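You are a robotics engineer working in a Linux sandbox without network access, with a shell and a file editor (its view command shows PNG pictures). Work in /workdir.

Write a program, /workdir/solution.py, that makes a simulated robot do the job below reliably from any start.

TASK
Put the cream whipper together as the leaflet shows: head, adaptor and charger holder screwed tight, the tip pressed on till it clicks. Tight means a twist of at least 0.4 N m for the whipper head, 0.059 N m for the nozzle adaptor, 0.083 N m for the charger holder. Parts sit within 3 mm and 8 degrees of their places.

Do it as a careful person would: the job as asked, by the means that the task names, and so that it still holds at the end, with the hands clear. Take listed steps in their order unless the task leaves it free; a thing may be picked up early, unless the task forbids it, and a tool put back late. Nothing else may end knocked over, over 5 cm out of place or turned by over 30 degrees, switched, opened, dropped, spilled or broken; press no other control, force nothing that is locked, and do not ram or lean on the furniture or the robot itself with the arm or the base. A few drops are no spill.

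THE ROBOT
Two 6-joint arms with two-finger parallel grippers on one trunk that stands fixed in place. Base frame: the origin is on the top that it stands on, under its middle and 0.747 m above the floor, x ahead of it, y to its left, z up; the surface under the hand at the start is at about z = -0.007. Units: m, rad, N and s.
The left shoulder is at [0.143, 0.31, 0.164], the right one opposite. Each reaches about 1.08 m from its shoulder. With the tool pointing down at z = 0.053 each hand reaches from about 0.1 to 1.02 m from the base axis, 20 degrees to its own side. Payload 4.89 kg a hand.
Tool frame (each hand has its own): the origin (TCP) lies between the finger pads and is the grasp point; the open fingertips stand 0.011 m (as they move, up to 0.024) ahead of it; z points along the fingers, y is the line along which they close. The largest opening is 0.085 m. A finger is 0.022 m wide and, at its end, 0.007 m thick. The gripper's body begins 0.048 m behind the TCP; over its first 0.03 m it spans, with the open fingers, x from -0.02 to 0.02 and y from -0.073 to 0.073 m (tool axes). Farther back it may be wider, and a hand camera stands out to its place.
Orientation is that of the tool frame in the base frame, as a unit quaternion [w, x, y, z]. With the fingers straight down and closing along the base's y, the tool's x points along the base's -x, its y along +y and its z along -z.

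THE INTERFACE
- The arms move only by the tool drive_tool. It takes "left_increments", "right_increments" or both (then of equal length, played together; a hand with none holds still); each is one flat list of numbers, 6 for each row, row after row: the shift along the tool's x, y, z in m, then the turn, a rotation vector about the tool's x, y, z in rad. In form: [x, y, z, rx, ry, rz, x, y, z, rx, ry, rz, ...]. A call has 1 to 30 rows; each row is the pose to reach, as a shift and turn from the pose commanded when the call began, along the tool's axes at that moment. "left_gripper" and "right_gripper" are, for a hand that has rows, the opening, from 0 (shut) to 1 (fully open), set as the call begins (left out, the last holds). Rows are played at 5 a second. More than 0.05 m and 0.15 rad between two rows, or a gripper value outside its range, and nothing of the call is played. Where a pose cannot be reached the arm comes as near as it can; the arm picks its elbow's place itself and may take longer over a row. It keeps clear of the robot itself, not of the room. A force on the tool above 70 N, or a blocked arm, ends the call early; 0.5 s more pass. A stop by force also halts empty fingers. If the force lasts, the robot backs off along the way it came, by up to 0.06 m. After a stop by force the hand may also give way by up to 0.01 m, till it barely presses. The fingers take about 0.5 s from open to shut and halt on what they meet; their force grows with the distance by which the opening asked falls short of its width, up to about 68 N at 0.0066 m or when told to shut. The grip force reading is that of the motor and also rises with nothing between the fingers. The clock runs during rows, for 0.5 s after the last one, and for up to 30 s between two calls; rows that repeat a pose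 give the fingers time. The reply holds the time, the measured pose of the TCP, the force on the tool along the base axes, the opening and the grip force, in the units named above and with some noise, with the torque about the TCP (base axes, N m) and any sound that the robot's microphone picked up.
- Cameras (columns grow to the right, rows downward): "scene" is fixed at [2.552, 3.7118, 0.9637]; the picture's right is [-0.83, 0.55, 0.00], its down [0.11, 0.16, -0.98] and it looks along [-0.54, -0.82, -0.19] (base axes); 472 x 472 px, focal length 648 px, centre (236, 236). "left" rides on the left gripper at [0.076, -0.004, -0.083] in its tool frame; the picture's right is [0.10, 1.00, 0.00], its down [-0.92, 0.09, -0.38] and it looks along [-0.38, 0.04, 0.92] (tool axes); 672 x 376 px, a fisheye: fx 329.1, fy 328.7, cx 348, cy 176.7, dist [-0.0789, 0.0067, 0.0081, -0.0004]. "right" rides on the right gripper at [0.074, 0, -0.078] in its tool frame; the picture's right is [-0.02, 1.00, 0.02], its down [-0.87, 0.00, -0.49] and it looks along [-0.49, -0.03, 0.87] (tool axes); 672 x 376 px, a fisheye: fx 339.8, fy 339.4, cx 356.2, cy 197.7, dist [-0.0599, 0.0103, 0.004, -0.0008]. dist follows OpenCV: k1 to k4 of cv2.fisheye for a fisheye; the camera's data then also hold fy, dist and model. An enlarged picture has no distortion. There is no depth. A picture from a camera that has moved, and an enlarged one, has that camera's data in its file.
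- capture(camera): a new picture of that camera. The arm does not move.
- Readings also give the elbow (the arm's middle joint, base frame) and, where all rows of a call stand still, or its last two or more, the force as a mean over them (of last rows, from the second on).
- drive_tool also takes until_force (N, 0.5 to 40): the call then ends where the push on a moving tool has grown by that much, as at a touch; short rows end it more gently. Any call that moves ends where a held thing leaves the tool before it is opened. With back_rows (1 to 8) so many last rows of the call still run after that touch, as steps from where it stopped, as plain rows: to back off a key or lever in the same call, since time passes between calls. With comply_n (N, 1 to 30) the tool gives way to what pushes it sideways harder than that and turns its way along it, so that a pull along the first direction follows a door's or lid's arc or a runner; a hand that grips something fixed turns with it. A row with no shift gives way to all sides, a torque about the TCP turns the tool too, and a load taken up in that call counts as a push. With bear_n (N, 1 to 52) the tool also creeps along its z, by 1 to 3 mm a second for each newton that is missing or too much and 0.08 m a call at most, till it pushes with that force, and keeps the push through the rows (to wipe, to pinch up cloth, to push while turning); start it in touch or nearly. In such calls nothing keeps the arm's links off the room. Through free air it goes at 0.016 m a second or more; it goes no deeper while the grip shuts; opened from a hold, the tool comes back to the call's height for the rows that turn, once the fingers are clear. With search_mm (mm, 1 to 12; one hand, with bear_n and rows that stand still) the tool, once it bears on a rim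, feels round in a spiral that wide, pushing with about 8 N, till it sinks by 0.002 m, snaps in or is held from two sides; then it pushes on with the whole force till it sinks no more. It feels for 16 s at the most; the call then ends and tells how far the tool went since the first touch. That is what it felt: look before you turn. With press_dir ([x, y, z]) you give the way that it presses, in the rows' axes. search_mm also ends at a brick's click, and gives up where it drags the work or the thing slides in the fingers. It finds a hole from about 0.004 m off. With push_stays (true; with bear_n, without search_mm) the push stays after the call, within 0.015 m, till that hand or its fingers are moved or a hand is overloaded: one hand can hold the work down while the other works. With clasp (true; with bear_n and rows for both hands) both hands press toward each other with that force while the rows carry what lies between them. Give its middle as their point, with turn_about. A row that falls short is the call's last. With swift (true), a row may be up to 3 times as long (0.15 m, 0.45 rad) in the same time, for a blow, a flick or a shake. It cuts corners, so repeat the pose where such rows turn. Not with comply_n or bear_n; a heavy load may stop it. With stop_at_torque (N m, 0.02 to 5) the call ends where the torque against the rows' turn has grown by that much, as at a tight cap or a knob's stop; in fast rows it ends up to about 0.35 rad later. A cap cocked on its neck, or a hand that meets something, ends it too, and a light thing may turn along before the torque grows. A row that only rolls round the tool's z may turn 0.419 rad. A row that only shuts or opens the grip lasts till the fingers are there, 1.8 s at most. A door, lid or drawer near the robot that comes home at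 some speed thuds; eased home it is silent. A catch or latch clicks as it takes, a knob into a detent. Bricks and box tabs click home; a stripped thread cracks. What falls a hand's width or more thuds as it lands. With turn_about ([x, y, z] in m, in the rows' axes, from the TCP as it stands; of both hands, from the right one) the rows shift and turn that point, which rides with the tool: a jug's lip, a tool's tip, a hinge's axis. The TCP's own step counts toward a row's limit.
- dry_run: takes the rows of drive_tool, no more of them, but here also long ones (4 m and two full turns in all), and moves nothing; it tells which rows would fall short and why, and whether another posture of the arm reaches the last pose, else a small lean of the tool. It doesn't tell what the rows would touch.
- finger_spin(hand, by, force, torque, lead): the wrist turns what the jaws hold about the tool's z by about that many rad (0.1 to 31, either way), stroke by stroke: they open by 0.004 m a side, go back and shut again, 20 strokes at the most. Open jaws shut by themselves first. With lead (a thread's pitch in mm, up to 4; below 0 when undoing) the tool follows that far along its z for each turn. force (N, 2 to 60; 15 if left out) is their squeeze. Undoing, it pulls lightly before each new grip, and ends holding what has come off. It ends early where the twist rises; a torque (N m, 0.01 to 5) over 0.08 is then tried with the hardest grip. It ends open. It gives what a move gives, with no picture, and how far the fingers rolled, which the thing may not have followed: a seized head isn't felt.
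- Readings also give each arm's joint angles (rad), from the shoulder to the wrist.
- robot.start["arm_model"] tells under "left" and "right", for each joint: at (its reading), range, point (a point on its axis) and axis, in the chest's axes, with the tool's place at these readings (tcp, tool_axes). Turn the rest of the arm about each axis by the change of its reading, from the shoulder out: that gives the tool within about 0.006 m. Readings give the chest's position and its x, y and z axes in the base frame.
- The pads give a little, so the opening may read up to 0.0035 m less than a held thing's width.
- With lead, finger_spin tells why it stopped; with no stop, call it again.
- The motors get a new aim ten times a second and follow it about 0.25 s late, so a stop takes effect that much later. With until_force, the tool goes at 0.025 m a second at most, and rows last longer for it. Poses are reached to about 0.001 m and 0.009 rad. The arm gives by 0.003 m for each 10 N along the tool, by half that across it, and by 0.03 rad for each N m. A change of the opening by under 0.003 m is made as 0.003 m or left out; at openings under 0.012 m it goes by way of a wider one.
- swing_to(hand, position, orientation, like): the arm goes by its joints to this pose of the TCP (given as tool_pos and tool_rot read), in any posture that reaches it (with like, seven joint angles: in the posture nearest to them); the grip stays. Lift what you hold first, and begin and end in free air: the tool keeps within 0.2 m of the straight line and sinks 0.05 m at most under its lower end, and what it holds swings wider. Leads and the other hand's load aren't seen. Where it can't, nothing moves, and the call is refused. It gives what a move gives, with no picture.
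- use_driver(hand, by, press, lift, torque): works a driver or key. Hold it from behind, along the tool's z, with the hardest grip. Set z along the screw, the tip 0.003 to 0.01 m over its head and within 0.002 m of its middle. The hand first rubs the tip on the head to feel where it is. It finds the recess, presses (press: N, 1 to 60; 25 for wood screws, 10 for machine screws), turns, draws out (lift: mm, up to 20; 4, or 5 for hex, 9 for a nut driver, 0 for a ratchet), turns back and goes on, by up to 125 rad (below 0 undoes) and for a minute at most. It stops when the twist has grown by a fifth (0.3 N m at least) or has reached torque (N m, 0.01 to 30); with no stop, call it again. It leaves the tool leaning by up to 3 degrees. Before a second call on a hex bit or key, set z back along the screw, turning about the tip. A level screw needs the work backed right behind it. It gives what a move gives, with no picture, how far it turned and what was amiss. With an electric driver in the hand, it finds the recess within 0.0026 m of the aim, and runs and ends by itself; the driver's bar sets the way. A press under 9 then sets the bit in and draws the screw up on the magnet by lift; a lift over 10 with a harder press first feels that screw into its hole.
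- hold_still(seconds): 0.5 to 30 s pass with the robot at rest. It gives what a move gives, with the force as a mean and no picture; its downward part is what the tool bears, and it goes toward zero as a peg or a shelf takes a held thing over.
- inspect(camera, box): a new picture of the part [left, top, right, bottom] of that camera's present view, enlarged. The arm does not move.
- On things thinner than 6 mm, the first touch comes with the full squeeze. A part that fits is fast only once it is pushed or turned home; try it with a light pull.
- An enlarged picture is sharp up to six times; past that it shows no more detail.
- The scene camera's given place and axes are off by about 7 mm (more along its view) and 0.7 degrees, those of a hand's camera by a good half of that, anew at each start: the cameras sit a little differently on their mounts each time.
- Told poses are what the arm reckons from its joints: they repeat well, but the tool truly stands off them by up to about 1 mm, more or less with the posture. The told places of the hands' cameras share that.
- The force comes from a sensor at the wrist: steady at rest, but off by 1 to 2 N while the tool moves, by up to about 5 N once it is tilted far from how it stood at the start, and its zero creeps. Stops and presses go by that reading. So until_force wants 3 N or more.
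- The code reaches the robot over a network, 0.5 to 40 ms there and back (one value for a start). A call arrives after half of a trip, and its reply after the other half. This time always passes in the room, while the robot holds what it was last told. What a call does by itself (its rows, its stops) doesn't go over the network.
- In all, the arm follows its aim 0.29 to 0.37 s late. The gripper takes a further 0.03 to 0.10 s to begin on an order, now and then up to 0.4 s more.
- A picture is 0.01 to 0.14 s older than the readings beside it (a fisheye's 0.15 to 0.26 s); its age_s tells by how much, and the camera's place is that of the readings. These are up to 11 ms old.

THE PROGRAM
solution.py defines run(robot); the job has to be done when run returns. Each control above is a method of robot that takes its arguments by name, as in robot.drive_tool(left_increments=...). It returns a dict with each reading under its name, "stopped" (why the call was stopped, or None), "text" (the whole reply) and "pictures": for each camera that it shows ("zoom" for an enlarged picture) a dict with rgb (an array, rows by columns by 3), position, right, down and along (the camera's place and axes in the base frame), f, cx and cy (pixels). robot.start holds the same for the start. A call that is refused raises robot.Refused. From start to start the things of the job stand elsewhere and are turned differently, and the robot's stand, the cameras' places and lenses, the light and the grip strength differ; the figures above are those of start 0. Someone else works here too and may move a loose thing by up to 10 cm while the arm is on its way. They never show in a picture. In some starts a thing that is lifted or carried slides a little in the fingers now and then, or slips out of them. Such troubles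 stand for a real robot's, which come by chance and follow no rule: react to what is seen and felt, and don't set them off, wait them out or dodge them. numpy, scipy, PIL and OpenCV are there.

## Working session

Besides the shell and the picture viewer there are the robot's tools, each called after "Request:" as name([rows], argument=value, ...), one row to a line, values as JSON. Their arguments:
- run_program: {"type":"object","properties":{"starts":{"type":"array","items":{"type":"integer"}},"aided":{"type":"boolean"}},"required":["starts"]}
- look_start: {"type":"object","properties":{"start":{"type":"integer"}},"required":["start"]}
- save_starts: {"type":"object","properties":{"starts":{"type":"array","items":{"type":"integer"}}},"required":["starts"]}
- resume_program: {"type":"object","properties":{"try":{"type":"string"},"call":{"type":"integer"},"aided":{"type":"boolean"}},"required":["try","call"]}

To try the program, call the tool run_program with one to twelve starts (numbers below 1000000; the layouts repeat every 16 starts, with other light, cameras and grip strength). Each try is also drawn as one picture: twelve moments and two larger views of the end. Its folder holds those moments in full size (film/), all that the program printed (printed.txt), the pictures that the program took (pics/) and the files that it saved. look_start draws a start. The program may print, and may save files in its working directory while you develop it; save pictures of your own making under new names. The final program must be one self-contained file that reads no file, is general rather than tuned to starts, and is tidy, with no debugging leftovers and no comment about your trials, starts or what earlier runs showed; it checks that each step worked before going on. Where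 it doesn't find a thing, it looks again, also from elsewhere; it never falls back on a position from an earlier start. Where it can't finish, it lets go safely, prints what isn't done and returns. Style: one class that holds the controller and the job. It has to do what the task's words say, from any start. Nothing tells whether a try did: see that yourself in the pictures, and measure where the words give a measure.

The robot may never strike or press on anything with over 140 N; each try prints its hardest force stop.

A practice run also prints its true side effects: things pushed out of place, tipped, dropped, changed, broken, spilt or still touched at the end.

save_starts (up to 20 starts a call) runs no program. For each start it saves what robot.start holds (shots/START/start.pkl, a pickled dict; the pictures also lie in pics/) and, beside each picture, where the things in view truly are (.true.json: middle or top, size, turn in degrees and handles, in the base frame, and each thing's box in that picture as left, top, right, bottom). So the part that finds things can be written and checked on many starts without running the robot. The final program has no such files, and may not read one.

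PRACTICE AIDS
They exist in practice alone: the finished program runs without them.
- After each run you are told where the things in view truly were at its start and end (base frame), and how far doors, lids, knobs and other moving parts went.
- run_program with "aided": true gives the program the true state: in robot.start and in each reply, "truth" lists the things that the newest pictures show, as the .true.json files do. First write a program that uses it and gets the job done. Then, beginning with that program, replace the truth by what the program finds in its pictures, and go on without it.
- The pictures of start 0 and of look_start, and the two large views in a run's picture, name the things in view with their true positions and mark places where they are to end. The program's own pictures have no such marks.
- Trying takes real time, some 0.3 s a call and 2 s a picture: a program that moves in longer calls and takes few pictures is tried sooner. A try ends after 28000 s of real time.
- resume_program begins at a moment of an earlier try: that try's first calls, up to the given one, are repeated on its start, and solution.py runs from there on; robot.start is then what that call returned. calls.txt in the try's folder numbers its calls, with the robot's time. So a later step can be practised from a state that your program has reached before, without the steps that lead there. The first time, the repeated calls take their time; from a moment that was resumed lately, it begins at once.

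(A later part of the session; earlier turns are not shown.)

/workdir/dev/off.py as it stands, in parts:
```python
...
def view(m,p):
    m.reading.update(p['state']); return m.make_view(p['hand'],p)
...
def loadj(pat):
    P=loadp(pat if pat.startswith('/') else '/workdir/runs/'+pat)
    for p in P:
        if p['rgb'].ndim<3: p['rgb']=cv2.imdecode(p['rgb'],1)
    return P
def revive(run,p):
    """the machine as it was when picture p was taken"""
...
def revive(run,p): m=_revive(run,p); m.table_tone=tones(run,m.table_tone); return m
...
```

View /workdir/runs/098_start229/film.png

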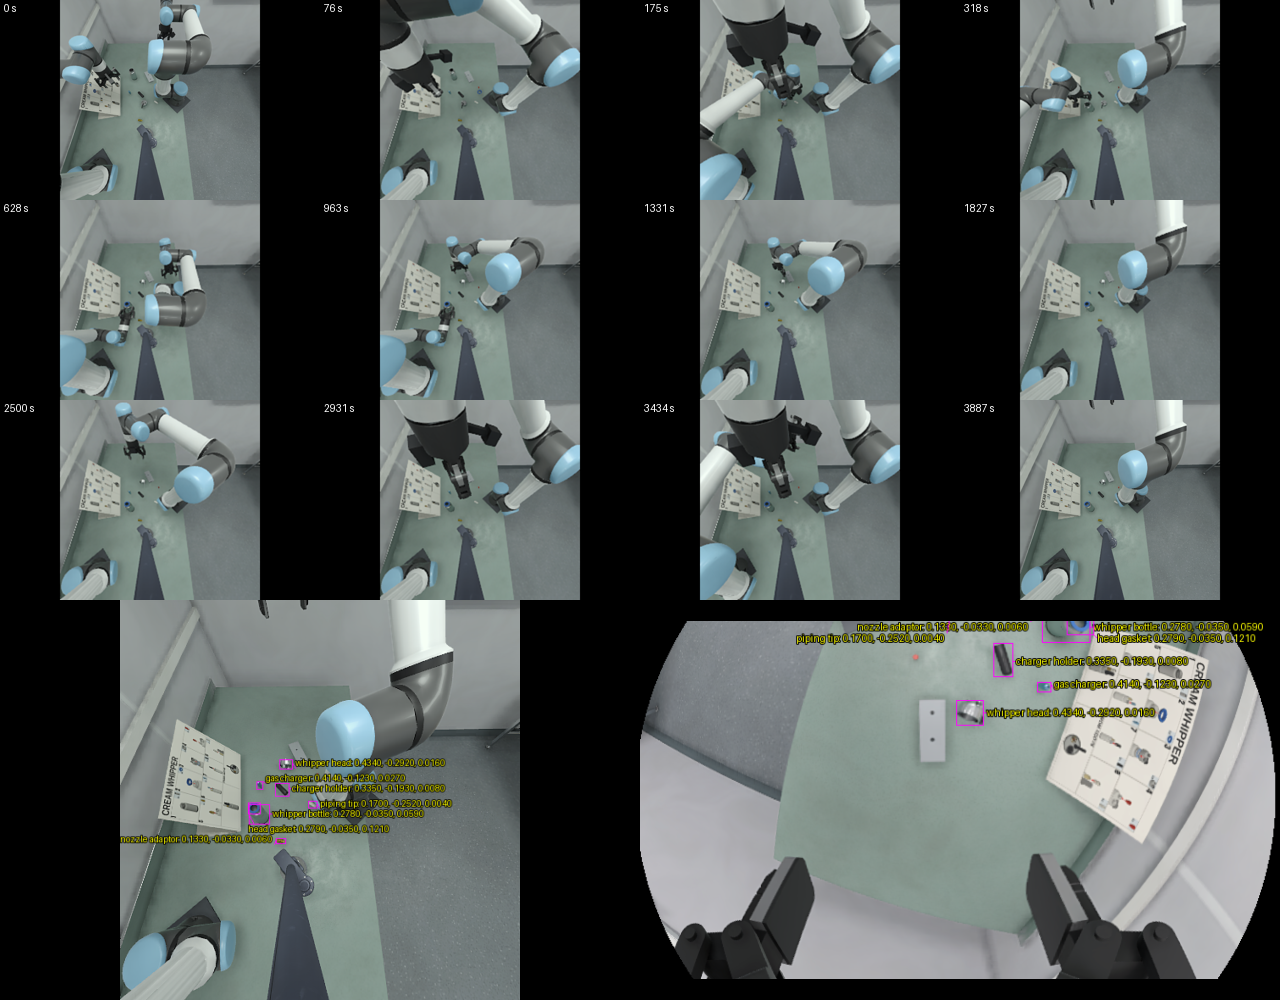

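```bash
cd /workdir; cat src/00_head.py; cat dev/off.py; ls runs/098_start229/ | head; ls runs/098_start229/pics | awk -F_ '$1>=336 && $1<=345'; cat dev/full.py | head -150
```

```text
"""Puts a cream whipper together with two arms: one steadies the bottle, the other fits the parts."""
import contextlib
import functools
import itertools
from types import SimpleNamespace

import cv2
import numpy as np
from scipy import ndimage
from scipy.sparse.csgraph import dijkstra
from scipy.spatial.distance import cdist
from scipy.spatial.transform import Rotation

MM = 0.001
UP = np.array([0.0, 0.0, 1.0])
HANDS = ("left", "right")
OTHER = {"left": "right", "right": "left"}

# The right arm; the left one is its mirror image.
MIRROR = {"left": np.array([1.0, -1.0, 1.0]), "right": np.ones(3)}
SHOULDER = np.array([0.06, -0.42, 0.164])
UPPER_ARM, FOREARM, WRIST_SIDE, WRIST_LINK, HAND_LENGTH = 0.425, 0.392, 0.134, 0.1, 0.2423
THICKEST = 0.062
JOINT_LOW = np.array([-1.6, -1.5, 0.25, -1.05, 0.3, -2.98])
JOINT_HIGH = np.array([2.3, 1.85, 2.78, 4.65, 2.84, 2.98])
JOINT_WEIGHT = np.array([1, 1, 1, 0.5, 0.5, 0.3])
DRAWN_UP = (-0.2, 0.95, 0.75, np.pi / 2)
OPEN = 0.085
JAW_PLAY = 0.012
TIP_GIVE = 0.7 * MM
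STAND_OFF = 0.055
RIM_HEIGHT = 0.1
HOLD_HEIGHT, HOLD_SHORT = 0.072, 0.012
MIDDLE = np.array([0.35, 0.0, 0.0])
LOOKOUT = np.array([0.24, -0.15, 0.38])
SPACING = 0.035
PICTURE = np.array([672, 376])
ATTEMPTS = 16
STROKES, BOUTS = 45, 3

# The cells of the maps that are made of the table.
CELL = 0.004
MAP = np.dstack(np.meshgrid(np.arange(-0.5, 0.9, CELL), np.arange(-0.84, 0.84, CELL), [0.0], indexing="ij"))

# Half sections of the round things, upright as they go on the whipper: (radius, height) in mm.
# All sizes share one scale, which is measured.
PROFILES = {
    "bottle": [(0, 0), (28.5, 0), (28.5, 95), (27.6, 101), (22, 107.5), (22, 122), (19.2, 122), (19.2, 20), (0, 20)],
    "gasket": [(14.03, 0), (17.6, 0), (18.3, 6.5), (22, 6.5), (22, 9.4), (14.03, 9.4)],
    "head": [(23, 0), (27.1, 0), (27.1, 23.5), (24.9, 26.5), (0, 26.5), (0, 18), (23, 18)],
    "piston": [(0, 0), (2.9, 0), (3.65, 0.9), (3.65, 10), (5.72, 10), (5.72, 20.7), (4.9, 21.7), (1.85, 21.7),
               (1.85, 19), (0, 19)],
    "adaptor": [(6.9, 0), (8.7, 0), (9.5, 0.9), (9.5, 28.1), (8.7, 29), (4.05, 29), (4.05, 37.2), (3.3, 38), (2, 38),
                (2, 26), (6.9, 26)],
    "charger": [(0, 0), (3.3, 0), (3.95, 0.7), (3.95, 11.3), (6.7, 15), (8.45, 20), (8.45, 51.5), (7.3, 56.2),
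                (4, 59.9), (0, 61)],
    "holder": [(9.8, 0), (12.3, 0), (12.3, 28.5), (12, 30), (12, 64), (11.1, 68.7), (10.65, 69.3), (6.8, 72), (0, 72),
               (0, 66), (9.6, 62)],
    "tip": [(5.2, 0), (7.55, 0), (7.55, 13.3), (6.8, 17), (8, 24.7), (7.65, 31), (5.2, 39.6), (3.6, 39.6), (4.2, 1.2)],
    "valve port": [(0, 26), (6.2, 26), (6.2, 37), (5.67, 39.65), (4.8, 39.65), (4.1, 38), (4.1, 28), (0, 28)],
    "gas port": [(0, 26), (9, 26), (9, 35), (8.3, 37.8), (5.9, 37.8), (4.4, 35.8), (4.4, 27), (0, 27)],
    "lever": [(0, 0), (3.8, 0), (3.8, 15.5), (0, 15.5)],
}
PARTS = ("bottle", "gasket", "head", "piston", "adaptor", "charger", "holder", "tip")
PORTS = {"valve port": -16.05, "gas port": 15.05}
LEVER = np.array([(0, 13, 28.5), (0, 28, 29.5), (0, 40.5, 21), (0, 47.3, 5.3)])

# How much of a part's outline must be found for it to count as seen, and by what factor for that to be sure.
LEAST_FIT = dict.fromkeys(PARTS, 0.125) | {"bottle": 0.17, "gasket": 0.2, "head": 0.14}
SURE = 1.7

# Heights on a part in mm: the lowest that the fingertips may come, and the band that the pads can hold.
GRIPS = {"bottle": (77, 70, 96), "gasket": (4.3, 3, 9.4), "head": (6, 0, 23.5), "piston": (13, 10, 20.7),
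         "adaptor": (13, 1, 28), "charger": (34, 20, 51.5), "holder": (44, 30, 64), "tip": (17, 20, 33)}

# What a part goes on, and in mm from that: its axis' offset, and the heights of its foot where it
# can first touch, where it rests by itself, and where it is home.
SEATS = {"gasket": ("bottle", 0, 122, 120, 115.5), "head": ("bottle", 0, 125, 119, 110.4),
         "piston": ("head", -16.05, 39.7, 29.6, 29.6), "adaptor": ("head", -16.05, 51.3, 32.5, 26),
         "charger": ("head", 15.05, 37.8, 25.6, 25.6), "holder": ("head", 15.05, 86.6, 34, 26.2),
         "tip": ("head", -16.05, 64, 60, 55)}

# Of the parts that are screwed on, the thread's pitch in mm and the twist in N m that counts as tight.
PITCHES = {"head": 2.45, "adaptor": 2.0, "holder": 2.0}
TWISTS = {"head": 0.4, "adaptor": 0.059, "holder": 0.083}

# The forces in N with which the other parts are pushed home, one after the other.
PUSHES = {"gasket": (32, 50), "piston": (32, 50), "charger": (10,), "tip": (32, 50, 52)}

# How far from upright, in degrees, a part may be put down on the table, the best first.
TILTS = dict.fromkeys(PARTS, (0, 90)) | {"gasket": (0, 30, 60, 75, 85), "head": (0, 20, 40, 90)}


def unit(v):
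    return np.asarray(v, float) / np.linalg.norm(v, axis=-1, keepdims=True)


def heading(angle):
    return np.stack([np.cos(angle), np.sin(angle), np.zeros_like(angle, dtype=float)], -1)


def pose(position, z=UP, x=(1.0, 0.0, 0.0)):
    """Frames at a position with the given z axis and an x axis as near to x as can be."""
    position, z, x = np.broadcast_arrays(np.asarray(position, float), unit(z), np.asarray(x, float))
    y = unit(np.cross(z, x))
    frames = np.zeros(z.shape[:-1] + (4, 4))
    frames[..., :3, :] = np.stack([np.cross(y, z), y, z, position], -1)
    frames[..., 3, 3] = 1
    return frames


def motion(shift=(0, 0, 0), turn=(0, 0, 0)):
    frame = np.eye(4)
    frame[:3, :3] = Rotation.from_rotvec(turn).as_matrix()
    frame[:3, 3] = shift
    return frame


def step_between(a, b):
    """The shift and turn that lead from frame a to frame b, along the axes of a."""
    change = np.linalg.inv(a) @ b
    return np.concatenate([change[..., :3, 3], Rotation.from_matrix(change[..., :3, :3]).as_rotvec()], -1)


def shifted(frame, shift):
    frame = frame.copy()
    frame[..., :3, 3] += shift
    return frame


def placed(frame, points):
    return np.asarray(points, float) @ frame[:3, :3].T + frame[:3, 3]


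def seen_from(frame, points):
    return (np.asarray(points, float) - frame[:3, 3]) @ frame[:3, :3]


def grid(*axes):
    return np.stack(np.meshgrid(*axes, indexing="ij"), -1).reshape(-1, len(axes)).astype(float)


def plan_distance(points, a, b):
    """Seen from above, how far points are from each of the lines from a to b."""
    offsets, spans = (points - a[:, None])[..., :2], (b - a)[:, None, :2]
    part = np.clip(np.sum(offsets * spans, 2) / (np.sum(spans * spans, 2) + 1e-12), 0, 1)
    return np.linalg.norm(offsets - part[..., None] * spans, axis=2)


def from_shoulder(hand, points):
    """Seen from above, how far points are from an arm's shoulder."""
    return np.linalg.norm((points - SHOULDER * MIRROR[hand])[..., :2], axis=-1)


def beads(a, b, radius):
    """Balls (x, y, z, radius) that fill a rod from a to b."""
    count = int(np.linalg.norm(np.subtract(b, a)) / radius * 1.5) + 2
    return np.column_stack([np.linspace(a, b, count), np.full(count, radius)])


"""offline harness"""
import glob,pickle,time,sys
exec(''.join(open(f).read() for f in sorted(glob.glob('/workdir/src/[0-9]*.py'))))
from mont import mont
np.set_printoptions(precision=4,suppress=True,linewidth=170)
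def loadp(pat): return [pickle.load(open(f,'rb')) for f in sorted(glob.glob(pat))]
def machine(start):
    return WhipperAssembler(SimpleNamespace(start=pickle.load(open(f'/workdir/shots/{start}/start.pkl','rb'))))
def view(m,p):
    m.reading.update(p['state']); return m.make_view(p['hand'],p)
def draw(m,v,pts,im=None,col=(255,0,255)):
    im=np.ascontiguousarray(v.lens['rgb'][...,:3]).copy() if im is None else im
    for u in m.project(v,pts):
        if np.all(abs(u)<3000): cv2.circle(im,tuple(int(x) for x in np.round(u*8)),10,col,-1,cv2.LINE_AA,3)
    return im
def drawpart(m,v,name,F,im=None,col=(255,0,255),s=None):
    return draw(m,v,m.outline(m.solids(name),v,F@np.diag([MM*(s or m.scale)]*3+[1]))[0],im,col)
def loadj(pat):
    P=loadp(pat if pat.startswith('/') else '/workdir/runs/'+pat)
    for p in P:
        if p['rgb'].ndim<3: p['rgb']=cv2.imdecode(p['rgb'],1)
    return P
def revive(run,p):
    """the machine as it was when picture p was taken"""
    import re
    m=machine(0); fs=sorted(glob.glob(f'/workdir/runs/{run}/state*.pkl'),key=lambda f:int(re.findall(r'state(\d+)',f)[0]))
    if fs: d=pickle.load(open(fs[0],'rb')); d['edge_distance']=d['edge_distance'].astype(float); m.__dict__.update(d)
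    m.__dict__.update(p['me']); m.reading.update(p['state'])
    for h in HANDS:
        for f in sorted(glob.glob(f'/workdir/runs/{run}/p*calibrate*.pkl')):
            c=pickle.load(open(f,'rb'))
            if c['hand']==h and 'dist' in c:
                r=dict(m.reading); m.reading.update(c['state']); m.told_mount[h]=np.linalg.inv(m.tool(h))@pose(c['position'],c['along'],c['right']); m.lens[h]={k:c[k] for k in ('f','fy','cx','cy','dist')}; m.reading=r; break
    return m
def restore(run,call):
    """the machine at a saved state"""
    p=loadp(f'/workdir/runs/{run}/p0006*')[0] if glob.glob(f'/workdir/runs/{run}/p0006*') else loadp(sorted(glob.glob(f'/workdir/runs/{run}/p0*'))[0])[0]
    m=revive(run,p); d=pickle.load(open(f'/workdir/runs/{run}/state{call}.pkl','rb')); d['edge_distance']=d['edge_distance'].astype(float)
    m.reading.update(d.pop('reading0')); m.__dict__.update(d); return m
import os
def tones(run,old):
    """old runs: a stand-in for the enlarged pictures' table tone"""
    if not old or isinstance(next(iter(old)),tuple): return old
    f=f'/tmp/T{run}.pkl'
    if not os.path.exists(f):
        mix=np.array([[1,0,1/3],[-1,-1,1/3],[0,1,1/3]],np.float32); T={h:[] for h in HANDS}
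        for g in sorted(glob.glob(f'/workdir/runs/{run}/p*examine*')+glob.glob(f'/workdir/runs/{run}/p*sight*')):
            p=loadj(g)[0]; T[p['hand']].append(np.median((np.log(p['rgb'][::8,::8].astype(np.float32)+12)@mix).reshape(-1,3),0))
        pickle.dump({h:np.median(t,0) for h,t in T.items() if t},open(f,'wb'))
    Z=pickle.load(open(f,'rb')); new={(h,True):t for h,t in old.items()}
    new.update({(h,False):np.float32(np.r_[Z.get(h,t)[:2],t[2]]) for h,t in old.items()}); return new
_revive,_restore=revive,restore
def revive(run,p): m=_revive(run,p); m.table_tone=tones(run,m.table_tone); return m
def restore(run,c): m=_restore(run,c); m.table_tone=tones(run,m.table_tone); return m
calls.txt
film
film.png
log.txt
p0006_calibrate_.pkl
p0007_calibrate_.pkl
p0010_calibrate_.pkl
p0013_calibrate_.pkl
p0016_calibrate_.pkl
p0019_calibrate_.pkl
340_zoom.json
340_zoom.png


import pickle, time, traceback, re
np.set_printoptions(precision=4, suppress=True, linewidth=200)
def mm(v): return '(' + ' '.join('%.1f' % (x * 1e3) for x in np.ravel(v)) + ')'
class Dev(WhipperAssembler):
    n = 0; calls = 0; SAVE = True; LIMIT = 6000
    def __init__(s, robot):
        s.truth = {}; s.fresh = set(); s.t0 = time.time(); s.tag = ''; s.heed(robot.start); super().__init__(robot)
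    def heed(s, r):
        if r.get('truth'):
            s.fresh = {t['name'].split()[-1] for t in r['truth']}
            for t in r['truth']: s.truth[t['name'].split()[-1]] = t
    def log(s, *a):
        with open('log.txt', 'a') as f: print('#%d' % s.calls, *a, file=f)
    def call(s, control, **k):
        r = super().call(control, **k); s.heed(r); s.calls += 1
        if time.time() - s.t0 > s.LIMIT: print('TIME OUT'); raise SystemExit
        extra = [re.sub(r'; the commanded pose.*', '', l) for l in r['text'].split('\n') if not l.startswith(('left_', 'right_', 'time_s', 'chest', 'head pan', 'left joints', 'right joints', 'stops so far')) and 'of its own' not in l and l]
        opts = {a: (round(b, 3) if isinstance(b, float) else b) for a, b in k.items() if 'increments' not in a and a not in ('press_dir', 'turn_about', 'hand') and not ('gripper' in a and b > 0)}
        h = k.get('hand') or ('left' if 'left_increments' in k else 'right' if 'right_increments' in k else None)
        g = s.reading
        if h and (extra or opts): s.log('   .', h[0].upper(), opts, extra, mm(g[h + '_tool_pos']), 'F', g[h + '_force'], 'M', g[h + '_ft_torque'], 'w', g[h + '_grip_width'])
        if control in ('capture', 'inspect') and s.SAVE:
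            h = k['camera']; p = r['pictures']['zoom' if control == 'inspect' else h]
            who = [f.name for f in traceback.extract_stack() if f.name in ('calibrate', 'search', 'examine', 'sight', 'measure', 'measure_grip')]
            p = dict(p, rgb=cv2.imencode('.jpg', p['rgb'][..., :3], [cv2.IMWRITE_JPEG_QUALITY, 97])[1], hand=h, state={k: v for k, v in g.items() if k not in ('pictures', 'text', 'truth')}, truth=dict(s.truth), me=s.state(small=True), calls=s.calls)
            pickle.dump(p, open(f'p{s.calls:04d}_{who[-1] if who else "x"}_{s.tag}.pkl', 'wb'))
        return r
    KEYS = ('parts', 'last_seen', 'fitted', 'scale', 'table', 'walls', 'mount', 'table_tone', 'held', 'worker', 'helper', 'hold', 'site', 'truth', 'calls', 'leaflet', 'clutter', 'edge_distance')
    def state(s, small=False):
        d = {k: getattr(s, k) for k in s.KEYS[:-3 if small else None]}
        if not small: d['edge_distance'] = d['edge_distance'].astype(np.float16); d['reading0'] = {k: v for k, v in s.reading.items() if k not in ('pictures', 'text', 'truth')}
        return d
    def report(s, e):
        tb = traceback.extract_tb(e.__traceback__)
        s.log('!! SETBACK', repr(e), '<'.join(f.name for f in tb[::-1] if 'super()' not in (f.line or '')))
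        pickle.dump(s.state(), open(f'state{s.calls}.pkl', 'wb'))
        if not isinstance(e, RuntimeError): traceback.print_exc(); s.bug = True
    bug = False
    def recover(s):
        if s.bug: raise SystemExit
        super().recover()
    def off(s, n, F=None):
        if n not in s.fresh or (F is None and n not in s.parts): return ''
        t = s.truth[n]; F = s.parts[n] if F is None else F; c = np.array(t['centre'], float); a = np.radians(t['yaw'])
        if n == 'head' and t['tilt'] < 10:
            c = np.r_[c[:2], t['foot_top_z'][0]] - heading(a + np.pi / 2) * (t['size'][1] - t['size'][0]) / 2
            return 'ERR %s yaw %.0f tilt %d' % (mm(F[:3, 3] - c), (np.degrees(np.arctan2(F[1, 0], F[0, 0]) - a) + 180) % 360 - 180, t['tilt'])
        return 'ERR %s tilt %.0f/%d' % (mm(s.middle(n, F) - c), np.degrees(np.arccos(np.clip(F[2, 2], -1, 1))), t['tilt'])
    def fit_part(s, views, name, *a, **k):
        r = super().fit_part(views, name, *a, **k); s.qs.append(round(float(r.quality), 2)); return r
    qs = []
    def examine(s, n, p, *a):
        s.tag = n; s.qs = []; r = super().examine(n, p, *a); s.log('examine', n, mm(p), 'x%d' % (r * 10), s.qs, s.off(n), 'scale %.3f' % s.scale if n == 'gasket' else ''); return r
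    def sight(s, h, n):
        s.tag = n; s.qs = []; b = s.parts[n]
        try: super().sight(h, n)
        finally: s.log('sight', h, n, s.qs, mm((s.parts[n] - b)[:3, 3]) if n in s.parts else '', s.off(n))
    def measure(s, n):
        s.tag = n; s.qs = []; b = s.parts[n]
        try: super().measure(n)
        finally: s.log('measure', n, s.qs, mm((s.parts[n] - b)[:3, 3]) if n in s.parts else '', s.off(n))
    def measure_grip(s, h):
        g = s.held[h]; s.tag = g.name; s.qs = []; b = g.frame
        try: return super().measure_grip(h)
        finally: s.log('grip', g.name, s.qs, mm((g.frame - b)[:3, 3]), '%.1fdeg' % np.degrees(np.linalg.norm(step_between(b, g.frame)[3:])), s.off(g.name, s.tool(h) @ g.frame))
    def feel_table(s, v):
        super().feel_table(v); t = s.truth.get('bottle'); s.log('table', mm(s.table), t and (t['foot_top_z'], 'scale %.3f' % (t['size'][2] / .122)))
    def choose_site(s):
        t = time.time(); r = super().choose_site(); s.log('SITE', r, s.helper, r and (mm(s.site), mm(s.parts['bottle'][:3, 3]), s.hold.round(2)), '%.0fs' % (time.time() - t)); return r
    def take(s, h, n, pick):
        s.log('TAKE', h, n, 'lean %.0f' % (np.degrees(np.arccos(-pick[2, 2].clip(-1, 1))) * np.sign(pick[2, 0] + 1e-6)), 'to axis %.0f' % np.degrees(np.arccos(np.clip(-pick[:3, 2] @ s.parts[n][:3, 2], -1, 1)))); super().take(h, n, pick)
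    def relocate(s, n, spots=None):
        s.log('RELOCATE', n); super().relocate(n, spots)
    def choose_drag(s, n):
        r = super().choose_drag(n)
        if r: s.log('DRAG', r[0], n, 'at', mm(s.middle(n, s.parts[n])), 'axis', s.parts[n][:3, 2].round(2), 'by', mm(r[2]), 'z', r[1][:3, 2].round(2), 'y', r[1][:3, 1].round(2))
        return r
    def foot_above(s, h, stage):
        r = super().foot_above(h, stage)
        if stage < 2: s.log('foot', s.held[h].name, mm((s.tool(h) @ s.held[h].frame)[:3, 3] - s.seat(s.held[h].name, 1)))
        return r
    def twist(s, h): r = super().twist(h); s.tw.append(r); return r
    tw = []
    def tighten(s, n):
        s.tw = []; r = super().tighten(n); s.log('TWIST', n, '%.2f' % r, s.tw); return r
    def work_free(s, n):
        s.tw = []; log = s.log; s.log = lambda *a: None
        try: super().work_free(n)
        finally: s.log = log; s.log('WORKED', len(s.tw), 'grip', s.reading[s.helper + '_finger_force'], s.tw[:14], s.tw[-14:])
    def fasten(s, n):
        try: super().fasten(n)
        finally:
            if 'truth' in s.robot.start and 'bottle' in s.parts: s.tag = n; s.zoom(s.helper, s.parts['bottle'][:3, 3] + UP * .165 * s.scale, .06)
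            if n in s.parts: s.log('HOME', n, mm(s.parts[n][2, 3] - s.seat(n, 2)[2]), s.off(n))
    def persist(s, step, *a):
        r = super().persist(step, *a); s.log('=====', step.__name__, *a, r, 'sim %.0fs real %.0fs' % (s.reading['time_s'], time.time() - s.t0))
        pickle.dump(s.state(), open(f'state{s.calls}.pkl', 'wb')); return r
def run(robot):
    try: Dev(robot).assemble()
    except SystemExit: pass
```

```bash
cd /workdir; cat src/20_vision.py
```

```text
    # ------------------------------------------------------------------ pictures

    def make_view(self, hand, picture):
        """A picture with its true camera pose and its colours relative to the table's."""
        tool = pose(picture["position"], picture["along"], picture["right"]) @ np.linalg.inv(self.told_mount[hand])
        rgb = picture["rgb"][..., :3].astype(np.float32)
        wide = "dist" in picture
        smooth = cv2.GaussianBlur(rgb, (0, 0), 0.7 if wide else 1.1)
        mix = np.array([[1, 0, 1 / 3], [-1, -1, 1 / 3], [0, 1, 1 / 3]], np.float32)
        view = SimpleNamespace(hand=hand, wide=wide, lens=picture, tool=tool, camera=tool @ self.mount[hand],
                               opening=self.width(hand), colour=smooth @ mix * np.float32([1.2, 1.2, 1]),
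                               tone=np.log(smooth + 12) @ mix, size=np.array(rgb.shape[1::-1]))
        if (hand, wide) in self.table_tone:
            self.balance(view)
        if wide:
            view.clear = ~self.robot_cover(view)
        return view

    def balance(self, view):
        """Takes the table's tone out of a view; wide and enlarged pictures each have their own cast."""
        view.tone -= self.table_tone[view.hand, view.wide]
        tone = view.tone[::6, ::6].reshape(-1, 3)
        bare = tone[np.all(np.abs(tone) < [0.06, 0.06, 0.6], 1)]
        if len(bare) > 0.15 * len(tone):
            view.tone -= np.median(bare, 0)

    def look(self, hand):
        return self.make_view(hand, self.call("capture", camera=hand)["pictures"][hand])

    def zoom(self, hand, point, radius):
        """An enlarged picture of a ball round the point."""
        camera = self.tool(hand) @ self.mount[hand]
        middle = self.project(SimpleNamespace(camera=camera, lens=self.lens[hand]), point)
        half = max(self.lens[hand]["f"] * radius / np.linalg.norm(point - camera[:3, 3]), 45)
        middle = np.clip(middle, 20, PICTURE - 20)
        box = np.clip([middle - half, middle + half], 0, PICTURE).astype(int).ravel().tolist()
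        return self.make_view(hand, self.call("inspect", camera=hand, box=box)["pictures"]["zoom"])

    @staticmethod
    def project(view, points):
        lens, local = view.lens, seen_from(view.camera, points)
        if "dist" in lens:
            across = np.hypot(local[..., 0], local[..., 1]) + 1e-12
            angle = np.minimum(np.arctan2(across, local[..., 2]), 1.6)
            gain = angle * np.polyval([*lens["dist"][::-1], 1], angle ** 2) / across
        else:
            gain = 1 / np.maximum(local[..., 2], 1e-3)
        focal = [lens["f"], lens.get("fy", lens["f"])]
        return local[..., :2] * gain[..., None] * focal + [lens["cx"] - 0.5, lens["cy"] - 0.5]

    @staticmethod
    def sample(image, pixels, outside=None):
        """The image's values at an array of pixel positions."""
        flat = pixels.reshape(-1, 2).astype(np.float32)
        sheet = np.resize(flat, (len(flat) // 1024 + 1, 1024, 2))
        border = cv2.BORDER_REPLICATE if outside is None else cv2.BORDER_CONSTANT
        values = cv2.remap(image, sheet, None, cv2.INTER_LINEAR, borderMode=border, borderValue=(outside or 0,) * 4)
        return values.reshape((-1,) + image.shape[2:])[:len(flat)].reshape(pixels.shape[:-1] + image.shape[2:])

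    @staticmethod
    def likeness(name, tone):
        """From 0 to 1, how well a tone suits a part."""
        red, blue, light = np.moveaxis(tone, -1, 0)
        margins = {
            "gasket": lambda: [(blue - 0.2) / 0.15, (blue + 0.8 * red - 0.03) / 0.1, (-red - 0.06) / 0.1],
            "piston": lambda: [(red - 0.33) / 0.2, (red + blue - 0.12) / 0.2],
            "adaptor": lambda: [(-blue - 0.25) / 0.25, (-blue - red - 0.05) / 0.2],
            "charger": lambda: [(blue - red - 0.17) / 0.16, (-red - 0.08) / 0.1, (0.08 - 0.8 * red - blue) / 0.1],
            "holder": lambda: [(-light - 0.35) / 0.3, (red + 0.02) / 0.08, (0.3 - np.hypot(red - 0.1, blue)) / 0.1],
            "tip": lambda: [(red - 0.055) / 0.06, (light + 0.1) / 0.25, (0.25 - np.hypot(red - 0.1, blue)) / 0.1],
            "lever": lambda: [(-light - 0.5) / 0.3, (0.3 - np.hypot(red - 0.1, blue)) / 0.1],
        }
        return np.clip(0.5 + np.min(margins[name](), 0), 0, 1) if name in margins else None

    def behind_fingers(self, view, points):
        eye, ends = self.mount[view.hand][:3, 3], seen_from(view.tool, points)
        boxes = self.hand_boxes(view.hand, view.opening)[:9] + np.array([[-1], [1]]) * 0.4 * MM
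        reach = (boxes[:, :, None] - eye) / (ends - eye + 1e-12)
        enter, leave = reach.min(1).max(2), reach.max(1).min(2)
        return np.any((enter < leave) & (enter < 1), 0)

    # ------------------------------------------------------------------ outlines and their fit

    @staticmethod
    def section(profile):
        """A profile's inside as a picture with five pixels to the mm."""
        image = np.zeros((700, 200), np.uint8)
        cv2.fillPoly(image, [np.round((np.array(profile) + [0, 2]) * 5).astype(np.int32)], 1)
        return cv2.erode(image, np.ones((3, 3))).astype(bool)

    @staticmethod
    def contour(profile, eye, spacing):
        """Rows of point, tangent, outward direction and rim flag for the edges of a round thing."""
        corner = np.array(profile, float)
        side = np.roll(corner, -1, 0) - corner
        normal = unit(side)[:, ::-1] * [1, -1]
        distance, bearing = np.hypot(eye[0], eye[1]) + 1e-9, np.arctan2(eye[1], eye[0])
        rows = []
        for i, (radius, height) in enumerate(corner):
            before, after = normal[i - 1], normal[i]
            if radius > 0:
                angle = np.linspace(0, 2 * np.pi, max(int(2 * np.pi * radius / spacing), 12), endpoint=False)
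                faces = [n[0] * (distance * np.cos(angle) - radius) + n[1] * (eye[2] - height) for n in (before, after)]
                convex = before[0] * after[1] > before[1] * after[0]
                rim = (faces[0] * faces[1] < 0) & convex
                crease = (np.minimum(*faces) > 0) & (before @ after < 0.8) & convex
                way, mean = heading(angle + bearing), before + after
                rows.append(np.column_stack([way * radius + UP * height, np.cross(UP, way),
                                             way * mean[0] + UP * mean[1], rim])[rim | crease])
            cosine = (after[0] * radius + after[1] * (height - eye[2])) / (after[0] * distance + 1e-12)
            if after[0] > 0 and abs(cosine) < 1:
                count = max(int(np.linalg.norm(side[i]) / spacing), 1)
                line = corner[i] + (np.arange(count)[:, None] + 0.5) / count * side[i]
                for sign in (-1, 1):
                    plane = np.array([heading(bearing + sign * np.arccos(cosine)), UP])
                    rest = np.r_[unit(side[i]) @ plane, after @ plane, 1]
                    rows.append(np.column_stack([line @ plane, np.tile(rest, (count, 1))]))
        return np.vstack(rows)

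    def solids(self, name):
        """The round things that make up a part and what is fitted on it, each with its frame in mm."""
        found = [(name, np.eye(4))]
        if name == "head":
            found += [(port, motion((x, 0, 0))) for port, x in PORTS.items()]
            found += [("lever", pose(a, b - a)) for a, b in zip(LEVER, LEVER[1:])]
        for part, (base, *_) in SEATS.items():
            if base == name and part in self.fitted:
                found.append((part, motion(seen_from(self.fitted[name], self.fitted[part][:3, 3]) / MM / self.scale)))
        return found

    def outline(self, solids, view, frame):
        """The edges of solids that a view can see: points, tangents, outward directions, and whose rim each is."""
        inverse = np.linalg.inv(frame)
        eye = placed(inverse, view.camera[:3, 3])
        rows, owners = [], []
        for name, local in solids:
            spacing = 0.6 + max(radius for radius, _ in PROFILES[name]) / 16
            edge = self.contour(PROFILES[name], seen_from(local, eye), spacing)
            if name == "lever":
                edge = edge[edge[:, 5] > 0.9]
            if name == "bottle" and eye[2] - 122 > 0.6 * np.hypot(*eye[:2]):
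                edge = edge[(edge[:, 2] > 120) | (np.arange(len(edge)) % 3 == 0)]
            turn = local[:3, :3].T
            rows.append(np.hstack([placed(local, edge[:, :3]), edge[:, 3:6] @ turn, edge[:, 6:9] @ turn]))
            owners.append(np.where(edge[:, 9] > 0, name, ""))
        rows, owners = np.vstack(rows), np.concatenate(owners)
        rays = rows[:, None, :3] + np.geomspace(0.8, 90, 44)[:, None] * unit(eye - rows[:, None, :3])
        points = placed(frame, rows[:, :3])
        hidden = self.behind_fingers(view, points)
        for name, local in solids:
            x, y, z = np.moveaxis(seen_from(local, rays), -1, 0)
            cell = np.clip(z * 5 + 10.5, 0, 699).astype(int), np.minimum(np.hypot(x, y) * 5 + 0.5, 199).astype(int)
            hidden |= self.sections[name][cell].any(1)
        turn = frame[:3, :3].T
        return points[~hidden], rows[~hidden, 3:6] @ turn, rows[~hidden, 6:9] @ turn, owners[~hidden]

    def edge_candidates(self, view, pixels, normals, owners, reach):
        """Along each normal, the offsets and strengths of the three best edges."""
        offsets = np.arange(-reach - 4, reach + 5)
        line = pixels[:, None] + offsets[:, None] * normals[:, None]
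        along = normals[:, None, ::-1] * [1, -1]
        strips = [self.sample(view.colour, line + along * k) for k in (-2, 0, 2)]
        slope = np.linalg.norm(np.gradient(np.mean(strips, 0), axis=1), axis=2)
        askew = np.linalg.norm(strips[2] - strips[0], axis=2) / 4
        strength = np.maximum(slope - 1.2 * askew - 0.4, 0)
        strength = (strength / (strength + 2.5))[:, 4:-4]
        for name in set(owners):
            mine = owners == name
            like = self.likeness(name, self.sample(view.tone, line[mine]))
            if like is not None:
                strength[mine] *= 0.3 + 0.7 * like[:, :-8] * (1 - like[:, 8:])
        low, middle, high = slope[:, 3:-5], slope[:, 4:-4], slope[:, 5:-3]
        strength[(middle < low) | (middle <= high)] = 0
        exact = offsets[4:-4] + np.clip((high - low) / np.maximum(4 * middle - 2 * low - 2 * high, 1e-6), -0.5, 0.5)
        best = np.argsort(-strength, axis=1)[:, :3]
        return np.take_along_axis(exact, best, 1), np.take_along_axis(strength, best, 1)

    @staticmethod
    def consensus(slopes, offsets, strengths, state, tolerance, draws):
        """The change of a pose's parameters that brings most outline points onto edges, and how well each lies."""
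        count, size = slopes.shape
        changes = np.zeros((1, size))

        def agreement(trials):
            miss = offsets - (trials @ slopes.T)[..., None]
            return strengths / (1 + (miss / tolerance) ** 2 / 2) ** 2

        def score(trials):
            return agreement(trials).max(2).mean(1) - 0.004 * np.sum((state + trials) ** 2, 1)

        def least_squares(weights, rows, targets):
            weighted = (rows * weights[..., None]).transpose(0, 2, 1)
            right = weighted @ targets[..., None] - tolerance ** 2 * state[:, None]
            return np.linalg.solve(weighted @ rows + tolerance ** 2 * np.eye(size), right)[..., 0]

        if draws:
            chance = strengths.ravel().astype(float) ** 3 + 1e-9
            drawn = np.random.default_rng(0).choice(3 * count, (draws, max(size - 1, 2)), p=chance / chance.sum())
            trials = least_squares(np.ones(drawn.shape), slopes[drawn // 3], offsets.ravel()[drawn])
            changes = np.vstack([changes, trials[np.argsort(-score(trials))[:24]]])
        for _ in range(8):
            match = agreement(changes)
            changes = least_squares(match.max(2), slopes[None], offsets[np.arange(count), match.argmax(2)])
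        best = changes[np.argmax(score(changes))]
        return best, agreement(best[None]).max(2)[0]

    def fit(self, views, outline, frame, pivot, spread):
        """Moves a frame until the outline lies on the views' edges.

        The spread tells how unsure the frame is: three shifts and three turns along the pivot's
        axes, then its scale. Gives the frame, how much of the outline was found (0 to 1), and how
        much of that lies all round rather than on one side.
        """
        basis = np.diag(spread)[np.asarray(spread) > 0]
        state = np.zeros(len(basis))

        def moved(values):
            change = values @ basis
            return pivot @ motion(change[:3], change[3:6]) @ np.diag([1 + change[6]] * 3 + [1]) @ np.linalg.inv(pivot)

        for sigmas, draws in ((2.5, 700), (1.0, 400), (0.3, 200), (0, 0)):
            here = moved(state)
            nudges = [moved(state + 0.01 * axis) @ np.linalg.inv(here) for axis in np.eye(len(basis))]
            lines = []
            for view in views:
                points, tangents, outwards, owners = outline(view, here @ frame)
                pixels = self.project(view, points)
                normals = unit(self.project(view, points + 0.01 * tangents) - pixels + 1e-12)[:, ::-1] * [1, -1]
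                outwards = self.project(view, points + 0.01 * outwards) - pixels
                normals *= np.sign(np.sum(outwards * normals, 1))[:, None]
                slopes = np.column_stack([np.sum((self.project(view, placed(nudge, points)) - pixels) * normals, 1)
                                          for nudge in nudges]) * 100
                inside = np.all((pixels > 3) & (pixels < view.size - 4), 1)
                if inside.sum() >= 8:
                    lines.append((view, pixels[inside], normals[inside], owners[inside], slopes[inside]))
            if not lines:
                return frame, 0.0, 0.0
            slopes = np.vstack([line[4] for line in lines])
            reach = int(np.clip(sigmas * np.percentile(np.linalg.norm(slopes, axis=1), 70), 4, 110))
            offsets, strengths = map(np.vstack, zip(*(self.edge_candidates(*line[:4], reach) for line in lines)))
            change, found = self.consensus(slopes, offsets, strengths, state, max(1.5, reach / 14), draws)
            state += change
        one_sided = np.linalg.norm(found @ np.vstack([line[2] @ line[0].camera[:3, :2].T for line in lines]))
        return moved(state) @ frame, found.mean(), found.mean() - 0.8 * one_sided / len(found)

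    def fit_part(self, views, name, frame, pivot, spread, squash=1.0):
        outline = functools.partial(self.outline, self.solids(name))
        sized = frame @ np.diag([*(np.array([1, squash, 1]) * MM * self.scale), 1])
        sized, quality, all_round = self.fit(views, outline, sized, pivot, spread)
        return SimpleNamespace(frame=pose(sized[:3, 3], sized[:3, 2], sized[:3, 0]), quality=quality,
                               all_round=all_round, scale=np.linalg.norm(sized[:3, 2]) / MM)

    def pad_outline(self, view, frame):
        """The edges of the finger pads, in the form that outline gives; the frame is the tool's, in mm."""
        inner, tip = view.opening / 2 / MM + 0.15, self.fingertip(view.opening) / MM
        outer, seam, base = inner + 6.6, inner + 1.58, tip - 37.5
        edges = [((11, outer, base + 2), (11, outer, tip - 5), (0, 1, 0), ""),
                 ((11, seam, base + 2), (11, seam, tip - 5), (0, 1, 0), ""),
                 ((11, seam, base), (11, outer, base), (0, 0, -1), ""),
                 ((-6, inner, tip), (6, inner, tip), (0, -1, 1), "lever"),
                 ((-11, inner, base + 2), (-11, inner, tip - 5), (-1, -1, 0), "lever"),
                 ((-11, inner + 0.3, base), (-11, inner + 2, base), (-1, 0, -1), "")]
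        rows, owners = [], []
        for (start, end, outward, owner), sign in itertools.product(edges, (-1, 1)):
            start, end, outward = np.array([start, end, outward]) * [1, sign, 1]
            for point in np.linspace(start, end, 14):
                rows.append([placed(frame, point), frame[:3, :3] @ unit(end - start), frame[:3, :3] @ outward])
                owners.append(owner)
        return (*np.array(rows).transpose(1, 0, 2), np.array(owners))

    def fit_mount(self, views):
        """Where a camera truly sits on its hand, from pictures of the finger pads."""
        tool, fits = views[0].tool, []
        for shift in grid([-6, 6], [0], [-15, -5, 5, 15]):
            sized = tool @ np.diag([MM, MM, MM, 1]) @ motion(shift)
            for spread in ([4 * MM] * 3 + [0.008] * 3 + [0], [1 * MM] * 3 + [0.006] * 3 + [0]):
                sized, quality, _ = self.fit(views, self.pad_outline, sized, tool, spread)
            fits.append((quality, sized))
        quality, sized = max(fits, key=lambda fit: fit[0])
        if quality < 0.45 - self.variety:
            raise RuntimeError("the finger pads can't be made out")
        return np.linalg.inv(pose(sized[:3, 3], sized[:3, 2], sized[:3, 0])) @ views[0].camera
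```

```bash
cd /workdir; for s in 230 232; do echo "== $s"; awk -F'[# ]' '$2>=290' runs/098_start$s/log.txt | grep -v "   \. " | cut -c1-170 | head -90; done; ls runs/098_start229 | grep examine_head | head -12
```

```text
== 230
#300 HOME gasket (1.0) ERR (-0.8 -0.5 -0.6) tilt 0/0
#300 ===== add gasket True sim 536s real 578s
#300 TAKE right head lean -0 to axis 0
#304 sight right head [0.51] (-0.0 -0.4 0.0) ERR (0.3 -0.2 -0.1) yaw 0 tilt 0
#311 grip head [0.6, 0.6] (0.2 -0.0 -0.2) 0.3deg ERR (0.3 -0.3 -0.7) yaw -0 tilt 0
#339 examine head (390.6 -112.9 -5.2) x29 [0.27, 0.23, 0.23, 0.23, 0.23, 0.42] ERR (4.8 -11.4 5.9) tilt 177/177 
#339 DUMPED head [-0.05  0.   -1.  ] (390.1 -111.8 35.9) ERR (4.8 -11.4 5.9) tilt 177/177
#339 ===== dump head True sim 600s real 708s
#339 RELOCATE head
#339 TAKE right head lean -30 to axis 150
#344 sight right head [0.28] (0.6 -0.0 0.0) ERR (5.4 -11.4 5.9) tilt 177/177
#351 grip head [0.42, 0.43] (0.0 -0.0 -0.4) 0.7deg ERR (5.6 -11.5 6.6) tilt 177/177
#355 grip head [0.44, 0.44] (0.0 0.0 -0.0) 0.1deg ERR (-1.3 -7.1 -13.0) tilt 90/90
#366 examine head (380.8 35.3 -5.2) x0 [0.04, 0.04, 0.04, 0.04, 0.03, 0.04]  
#389 examine head (383.4 93.6 -5.2) x22 [0.28, 0.23, 0.22, 0.22, 0.22, 0.36] ERR (-1.7 -13.5 6.0) tilt 176/177 
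#389 RELOCATE head
#389 TAKE right head lean -14 to axis 165
#393 sight right head [0.39] (-1.1 0.0 0.0) ERR (-2.8 -13.5 6.0) tilt 176/177
#400 grip head [0.45, 0.45] (-1.1 0.1 1.6) 0.8deg ERR (-2.2 -12.4 5.4) tilt 176/177
#403 grip head [0.41, 0.41] (-0.1 0.0 0.1) 0.0deg ERR (1.1 5.3 11.4) tilt 90/91
#414 examine head (345.0 -35.4 -5.2) x0 [0.04, 0.04, 0.06, 0.03, 0.06, 0.06]  
#437 examine head (335.2 -89.6 -5.2) x28 [0.25, 0.26, 0.25, 0.25, 0.24, 0.43] ERR (-4.9 -11.4 6.0) tilt 177/177 
#437 RELOCATE head
#437 TAKE right head lean -15 to axis 165
#441 sight right head [0.41] (-0.8 -0.8 0.0) ERR (-5.7 -12.2 6.0) tilt 177/177
#448 grip head [0.45, 0.46] (-1.5 0.1 1.3) 1.7deg ERR (-4.7 -11.1 5.2) tilt 176/177
#452 grip head [0.41, 0.41] (-0.0 -0.0 0.1) 0.0deg ERR (0.9 5.0 10.5) tilt 90/91
#463 examine head (344.9 -34.7 -5.2) x0 [0.05, 0.07, 0.05, 0.04, 0.07, 0.07]  
#486 examine head (343.7 -83.3 -5.2) x29 [0.24, 0.28, 0.23, 0.23, 0.23, 0.43] ERR (-4.9 -11.1 6.0) tilt 177/177 
#486 RELOCATE head
#486 TAKE right head lean -15 to axis 165
#490 sight right head [0.39] (-0.8 -1.0 0.0) ERR (-5.7 -12.2 6.0) tilt 177/177
#498 grip head [0.45, 0.46] (-1.5 0.1 1.3) 2.1deg ERR (-4.7 -11.1 5.5) tilt 176/177
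#502 grip head [0.41, 0.41] (-0.1 -0.0 0.1) 0.0deg ERR (1.0 4.9 11.3) tilt 90/91
#513 examine head (345.6 -35.3 -5.2) x0 [0.06, 0.04, 0.04, 0.05, 0.03, 0.07]  
#536 examine head (353.3 -93.0 -5.2) x30 [0.29, 0.25, 0.2, 0.25, 0.25, 0.43] ERR (-7.1 -9.1 6.0) tilt 177/177 
#536 !! SETBACK RuntimeError('no grip takes the head to its seat') bring<add<persist
#537 RELOCATE head
#537 TAKE right head lean -16 to axis 165
#541 sight right head [0.4] (-1.2 -1.0 0.0) ERR (-8.3 -10.1 6.0) tilt 177/177
#548 grip head [0.49, 0.49] (-1.9 0.1 1.5) 3.0deg ERR (-7.7 -8.8 5.5) tilt 176/177
#549 !! SETBACK RuntimeError('the right arm did not get through') follow<travel<go<put_down<relocate<bring<add<persist
#574 examine head (156.4 -182.1 -5.2) x22 [0.32, 0.15, 0.14, 0.13, 0.13, 0.35] ERR (-0.2 -0.9 -0.2) yaw -0 tilt 0 
#581 measure bottle [0.4] (0.5 0.4 0.0) ERR (0.8 -0.1 -1.0) tilt 0/0
#581 TAKE right head lean 0 to axis 0
#587 sight right head [0.4] (0.3 0.7 0.0) ERR (0.2 -0.2 -0.2) yaw 0 tilt 0
#595 grip head [] (0.0 0.0 0.0) 0.0deg ERR (-124.9 -45.0 65.9) tilt 0/164
#595 !! SETBACK RuntimeError('the head has left the fingers') measure_grip<take<bring<add<persist
#626 examine head (281.9 -128.8 -5.2) x29 [0.29, 0.22, 0.2, 0.2, 0.23, 0.45] ERR (-7.1 7.2 9.7) tilt 165/164 
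#626 SITE True left ('(206.8 35.9 -5.2)', '(206.8 35.9 -5.2)', array([ 1.23,  0.39,  2.65,  1.47, -2.17, -0.  ])) 2s
#626 RELOCATE head
#626 TAKE right head lean -45 to axis 120
#631 sight right head [0.42] (0.3 -0.1 0.0) ERR (-6.8 7.1 9.7) tilt 165/164
#639 grip head [0.56, 0.56] (-0.4 0.2 0.5) 1.5deg ERR (-6.4 6.6 10.0) tilt 164/164
#643 grip head [0.43, 0.39] (0.2 -0.2 -0.3) 0.7deg ERR (0.3 13.6 2.0) tilt 40/40
#654 examine head (310.1 -69.5 -5.2) x0 [0.08, 0.14, 0.14, 0.09, 0.14, 0.15]  
#679 examine head (322.5 -34.4 -5.2) x28 [0.45, 0.19, 0.2, 0.17, 0.15, 0.53] ERR (-0.2 -0.5 -0.2) yaw -0 tilt 0 
#685 sight left bottle [0.52] (-1.0 -0.3 0.0) ERR (-0.3 -0.4 -1.0) tilt 0/0
#695 measure bottle [0.44] (1.9 -0.3 0.0) ERR (0.6 -0.6 -1.0) tilt 0/0
#695 TAKE right head lean 0 to axis 0
#699 sight right head [0.52] (-0.3 0.0 0.0) ERR (-0.5 -0.5 -0.2) yaw -0 tilt 0
#706 grip head [0.59, 0.59] (0.3 0.1 -0.4) 0.4deg ERR (-0.3 -1.2 -0.6) yaw -0 tilt 0
#709 grip head [0.58, 0.58] (0.0 0.0 -0.0) 0.1deg ERR (0.7 -0.8 -0.8) yaw 0 tilt 0
#711 foot head (-0.1 -0.1 -0.9)
#711 foot head (-0.1 -0.1 -0.9)
#780 TWIST head 1.09 [0.01, 0.65, 0.67, 0.78, 1.1, 0.74, 1.13, 1.06]
#787 measure head [0.4, 0.4, 0.4] (-1.0 1.1 0.0) ERR (0.6 -0.3 -0.5) yaw 0 tilt 0
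#794 HOME head (0.3) ERR (0.6 -0.3 -0.6) yaw 0 tilt 0
#794 ===== add head True sim 1473s real 2114s
#801 ===== clear_away True sim 1492s real 2138s
== 232
#299 examine head (236.8 80.4 -4.4) x28 [0.18, 0.23, 0.18, 0.18, 0.18, 0.41] ERR (-6.3 -10.7 7.1) tilt 177/177 
#299 DUMPED head [-0.06  0.   -1.  ] (234.9 78.6 37.2) ERR (-6.3 -10.7 7.1) tilt 177/177
#299 ===== dump head True sim 525s real 692s
#299 RELOCATE head
#299 TAKE left head lean -30 to axis 150
#303 sight left head [0.22] (0.2 0.6 0.0) ERR (-6.2 -10.1 7.1) tilt 177/177
#310 grip head [0.44, 0.41] (-0.2 -0.0 -0.1) 1.2deg ERR (-6.6 -10.5 7.0) tilt 176/177
#314 grip head [0.41, 0.41] (0.1 0.1 -0.3) 0.3deg ERR (2.9 6.4 -12.2) tilt 90/90
#325 examine head (379.9 315.0 -4.4) x0 [0.08, 0.07, 0.04, 0.04, 0.06, 0.04]  
#348 examine head (341.8 239.6 -4.4) x25 [0.21, 0.16, 0.18, 0.17, 0.16, 0.38] ERR (3.4 9.7 9.9) tilt 165/164 
#348 RELOCATE head
#348 TAKE left head lean -45 to axis 120
#352 sight left head [0.39] (-0.1 -0.1 0.0) ERR (3.3 9.6 9.9) tilt 165/164
#359 grip head [0.31, 0.31] (0.3 -0.2 -1.5) 2.2deg ERR (3.7 10.0 10.5) tilt 167/164
#363 grip head [0.34, 0.34] (-1.1 0.1 2.4) 3.5deg ERR (13.8 0.6 0.8) tilt 37/37
#374 examine head (204.7 35.0 -4.4) x25 [0.37, 0.17, 0.14, 0.37, 0.14, 0.46] ERR (-0.1 0.4 -0.4) yaw 0 tilt 0 
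#381 measure bottle [0.58] (0.4 -0.5 0.0) ERR (0.5 -0.2 -0.6) tilt 0/0
#381 TAKE left head lean 0 to axis 0
#385 sight left head [0.54] (0.3 -0.3 0.0) ERR (0.2 0.1 -0.4) yaw 0 tilt 0
#392 grip head [0.55, 0.55] (0.0 0.0 -0.1) 0.3deg ERR (-0.1 0.1 -0.5) yaw 0 tilt 0
#395 grip head [0.53, 0.53] (-0.1 0.0 0.1) 0.0deg ERR (0.2 -0.0 0.1) yaw 0 tilt 0
#397 foot head (0.0 0.2 0.1)
#397 foot head (0.0 0.2 0.1)
#454 TWIST head 0.86 [0.02, 0.31, 0.52, 0.73, 0.89, 0.88]
#461 measure head [0.45, 0.17, 0.44] (0.2 -1.3 0.0) ERR (-0.2 0.2 0.2) yaw 0 tilt 0
#467 HOME head (-0.2) ERR (-0.2 0.2 -0.2) yaw 0 tilt 0
#467 ===== add head True sim 877s real 1294s
#473 ===== clear_away True sim 893s real 1314s
p0107_examine_head.pkl
p0111_examine_head.pkl
p0332_examine_head.pkl
p0336_examine_head.pkl
p0339_examine_head.pkl
p0343_examine_head.pkl
p0346_examine_head.pkl
p0350_examine_head.pkl
p0353_examine_head.pkl
p0357_examine_head.pkl
p0376_examine_head.pkl
p0380_examine_head.pkl
```

```bash
cd /workdir/dev; cat mont.py; cat > h1.py <<'E'
exec(open('off.py').read())
run='098_start229'
P=loadj(run+'/p034[0-3]_examine_head*')
print([p['calls'] for p in P]); print(P[-1]['truth']['head'])
m=revive(run,P[-1]); vs=[view(m,p) for p in P]
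ims=[np.ascontiguousarray(v.lens['rgb'][...,:3]) for v in vs]
print([i.shape for i in ims])
h=max(i.shape[0] for i in ims)
cv2.imwrite('/workdir/dbg/a.png',np.hstack([cv2.resize(i,(640,640)) for i in ims])[...,::-1])
E
python3 h1.py
```

```text
import sys,pickle,glob,cv2,numpy as np
def mont(ims,cols,out,w=None,labels=None):
    if w: ims=[cv2.resize(i,(w,int(i.shape[0]*w/i.shape[1])),interpolation=cv2.INTER_AREA) for i in ims]
    H=max(i.shape[0] for i in ims); W=max(i.shape[1] for i in ims)
    rows=(len(ims)+cols-1)//cols; M=np.zeros((rows*H,cols*W,3),np.uint8)
    for k,i in enumerate(ims):
        i=np.ascontiguousarray(i)
        if labels: cv2.putText(i,labels[k],(3,14),0,.5,(255,255,0),1)
        M[k//cols*H:k//cols*H+i.shape[0],k%cols*W:k%cols*W+i.shape[1]]=i
    cv2.imwrite(out,M[:,:,::-1])
def load(f): return pickle.load(open(f,'rb'))['rgb'] if f.endswith('pkl') else cv2.imread(f)[:,:,::-1]
if __name__=='__main__':
    fs=sys.argv[3:]
    mont([load(f) for f in fs],int(sys.argv[1]),'/workdir/dbg/a.png',int(sys.argv[2]),[f.split('/')[-1] for f in fs])
[343]
{'name': 'whipper head', 'centre': [0.434, -0.292, 0.016], 'size': [0.057, 0.081, 0.041], 'yaw': 76.0, 'tilt': 112, 'foot_top_z': [-0.035, 0.067]}
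[(672, 672, 3)]
```

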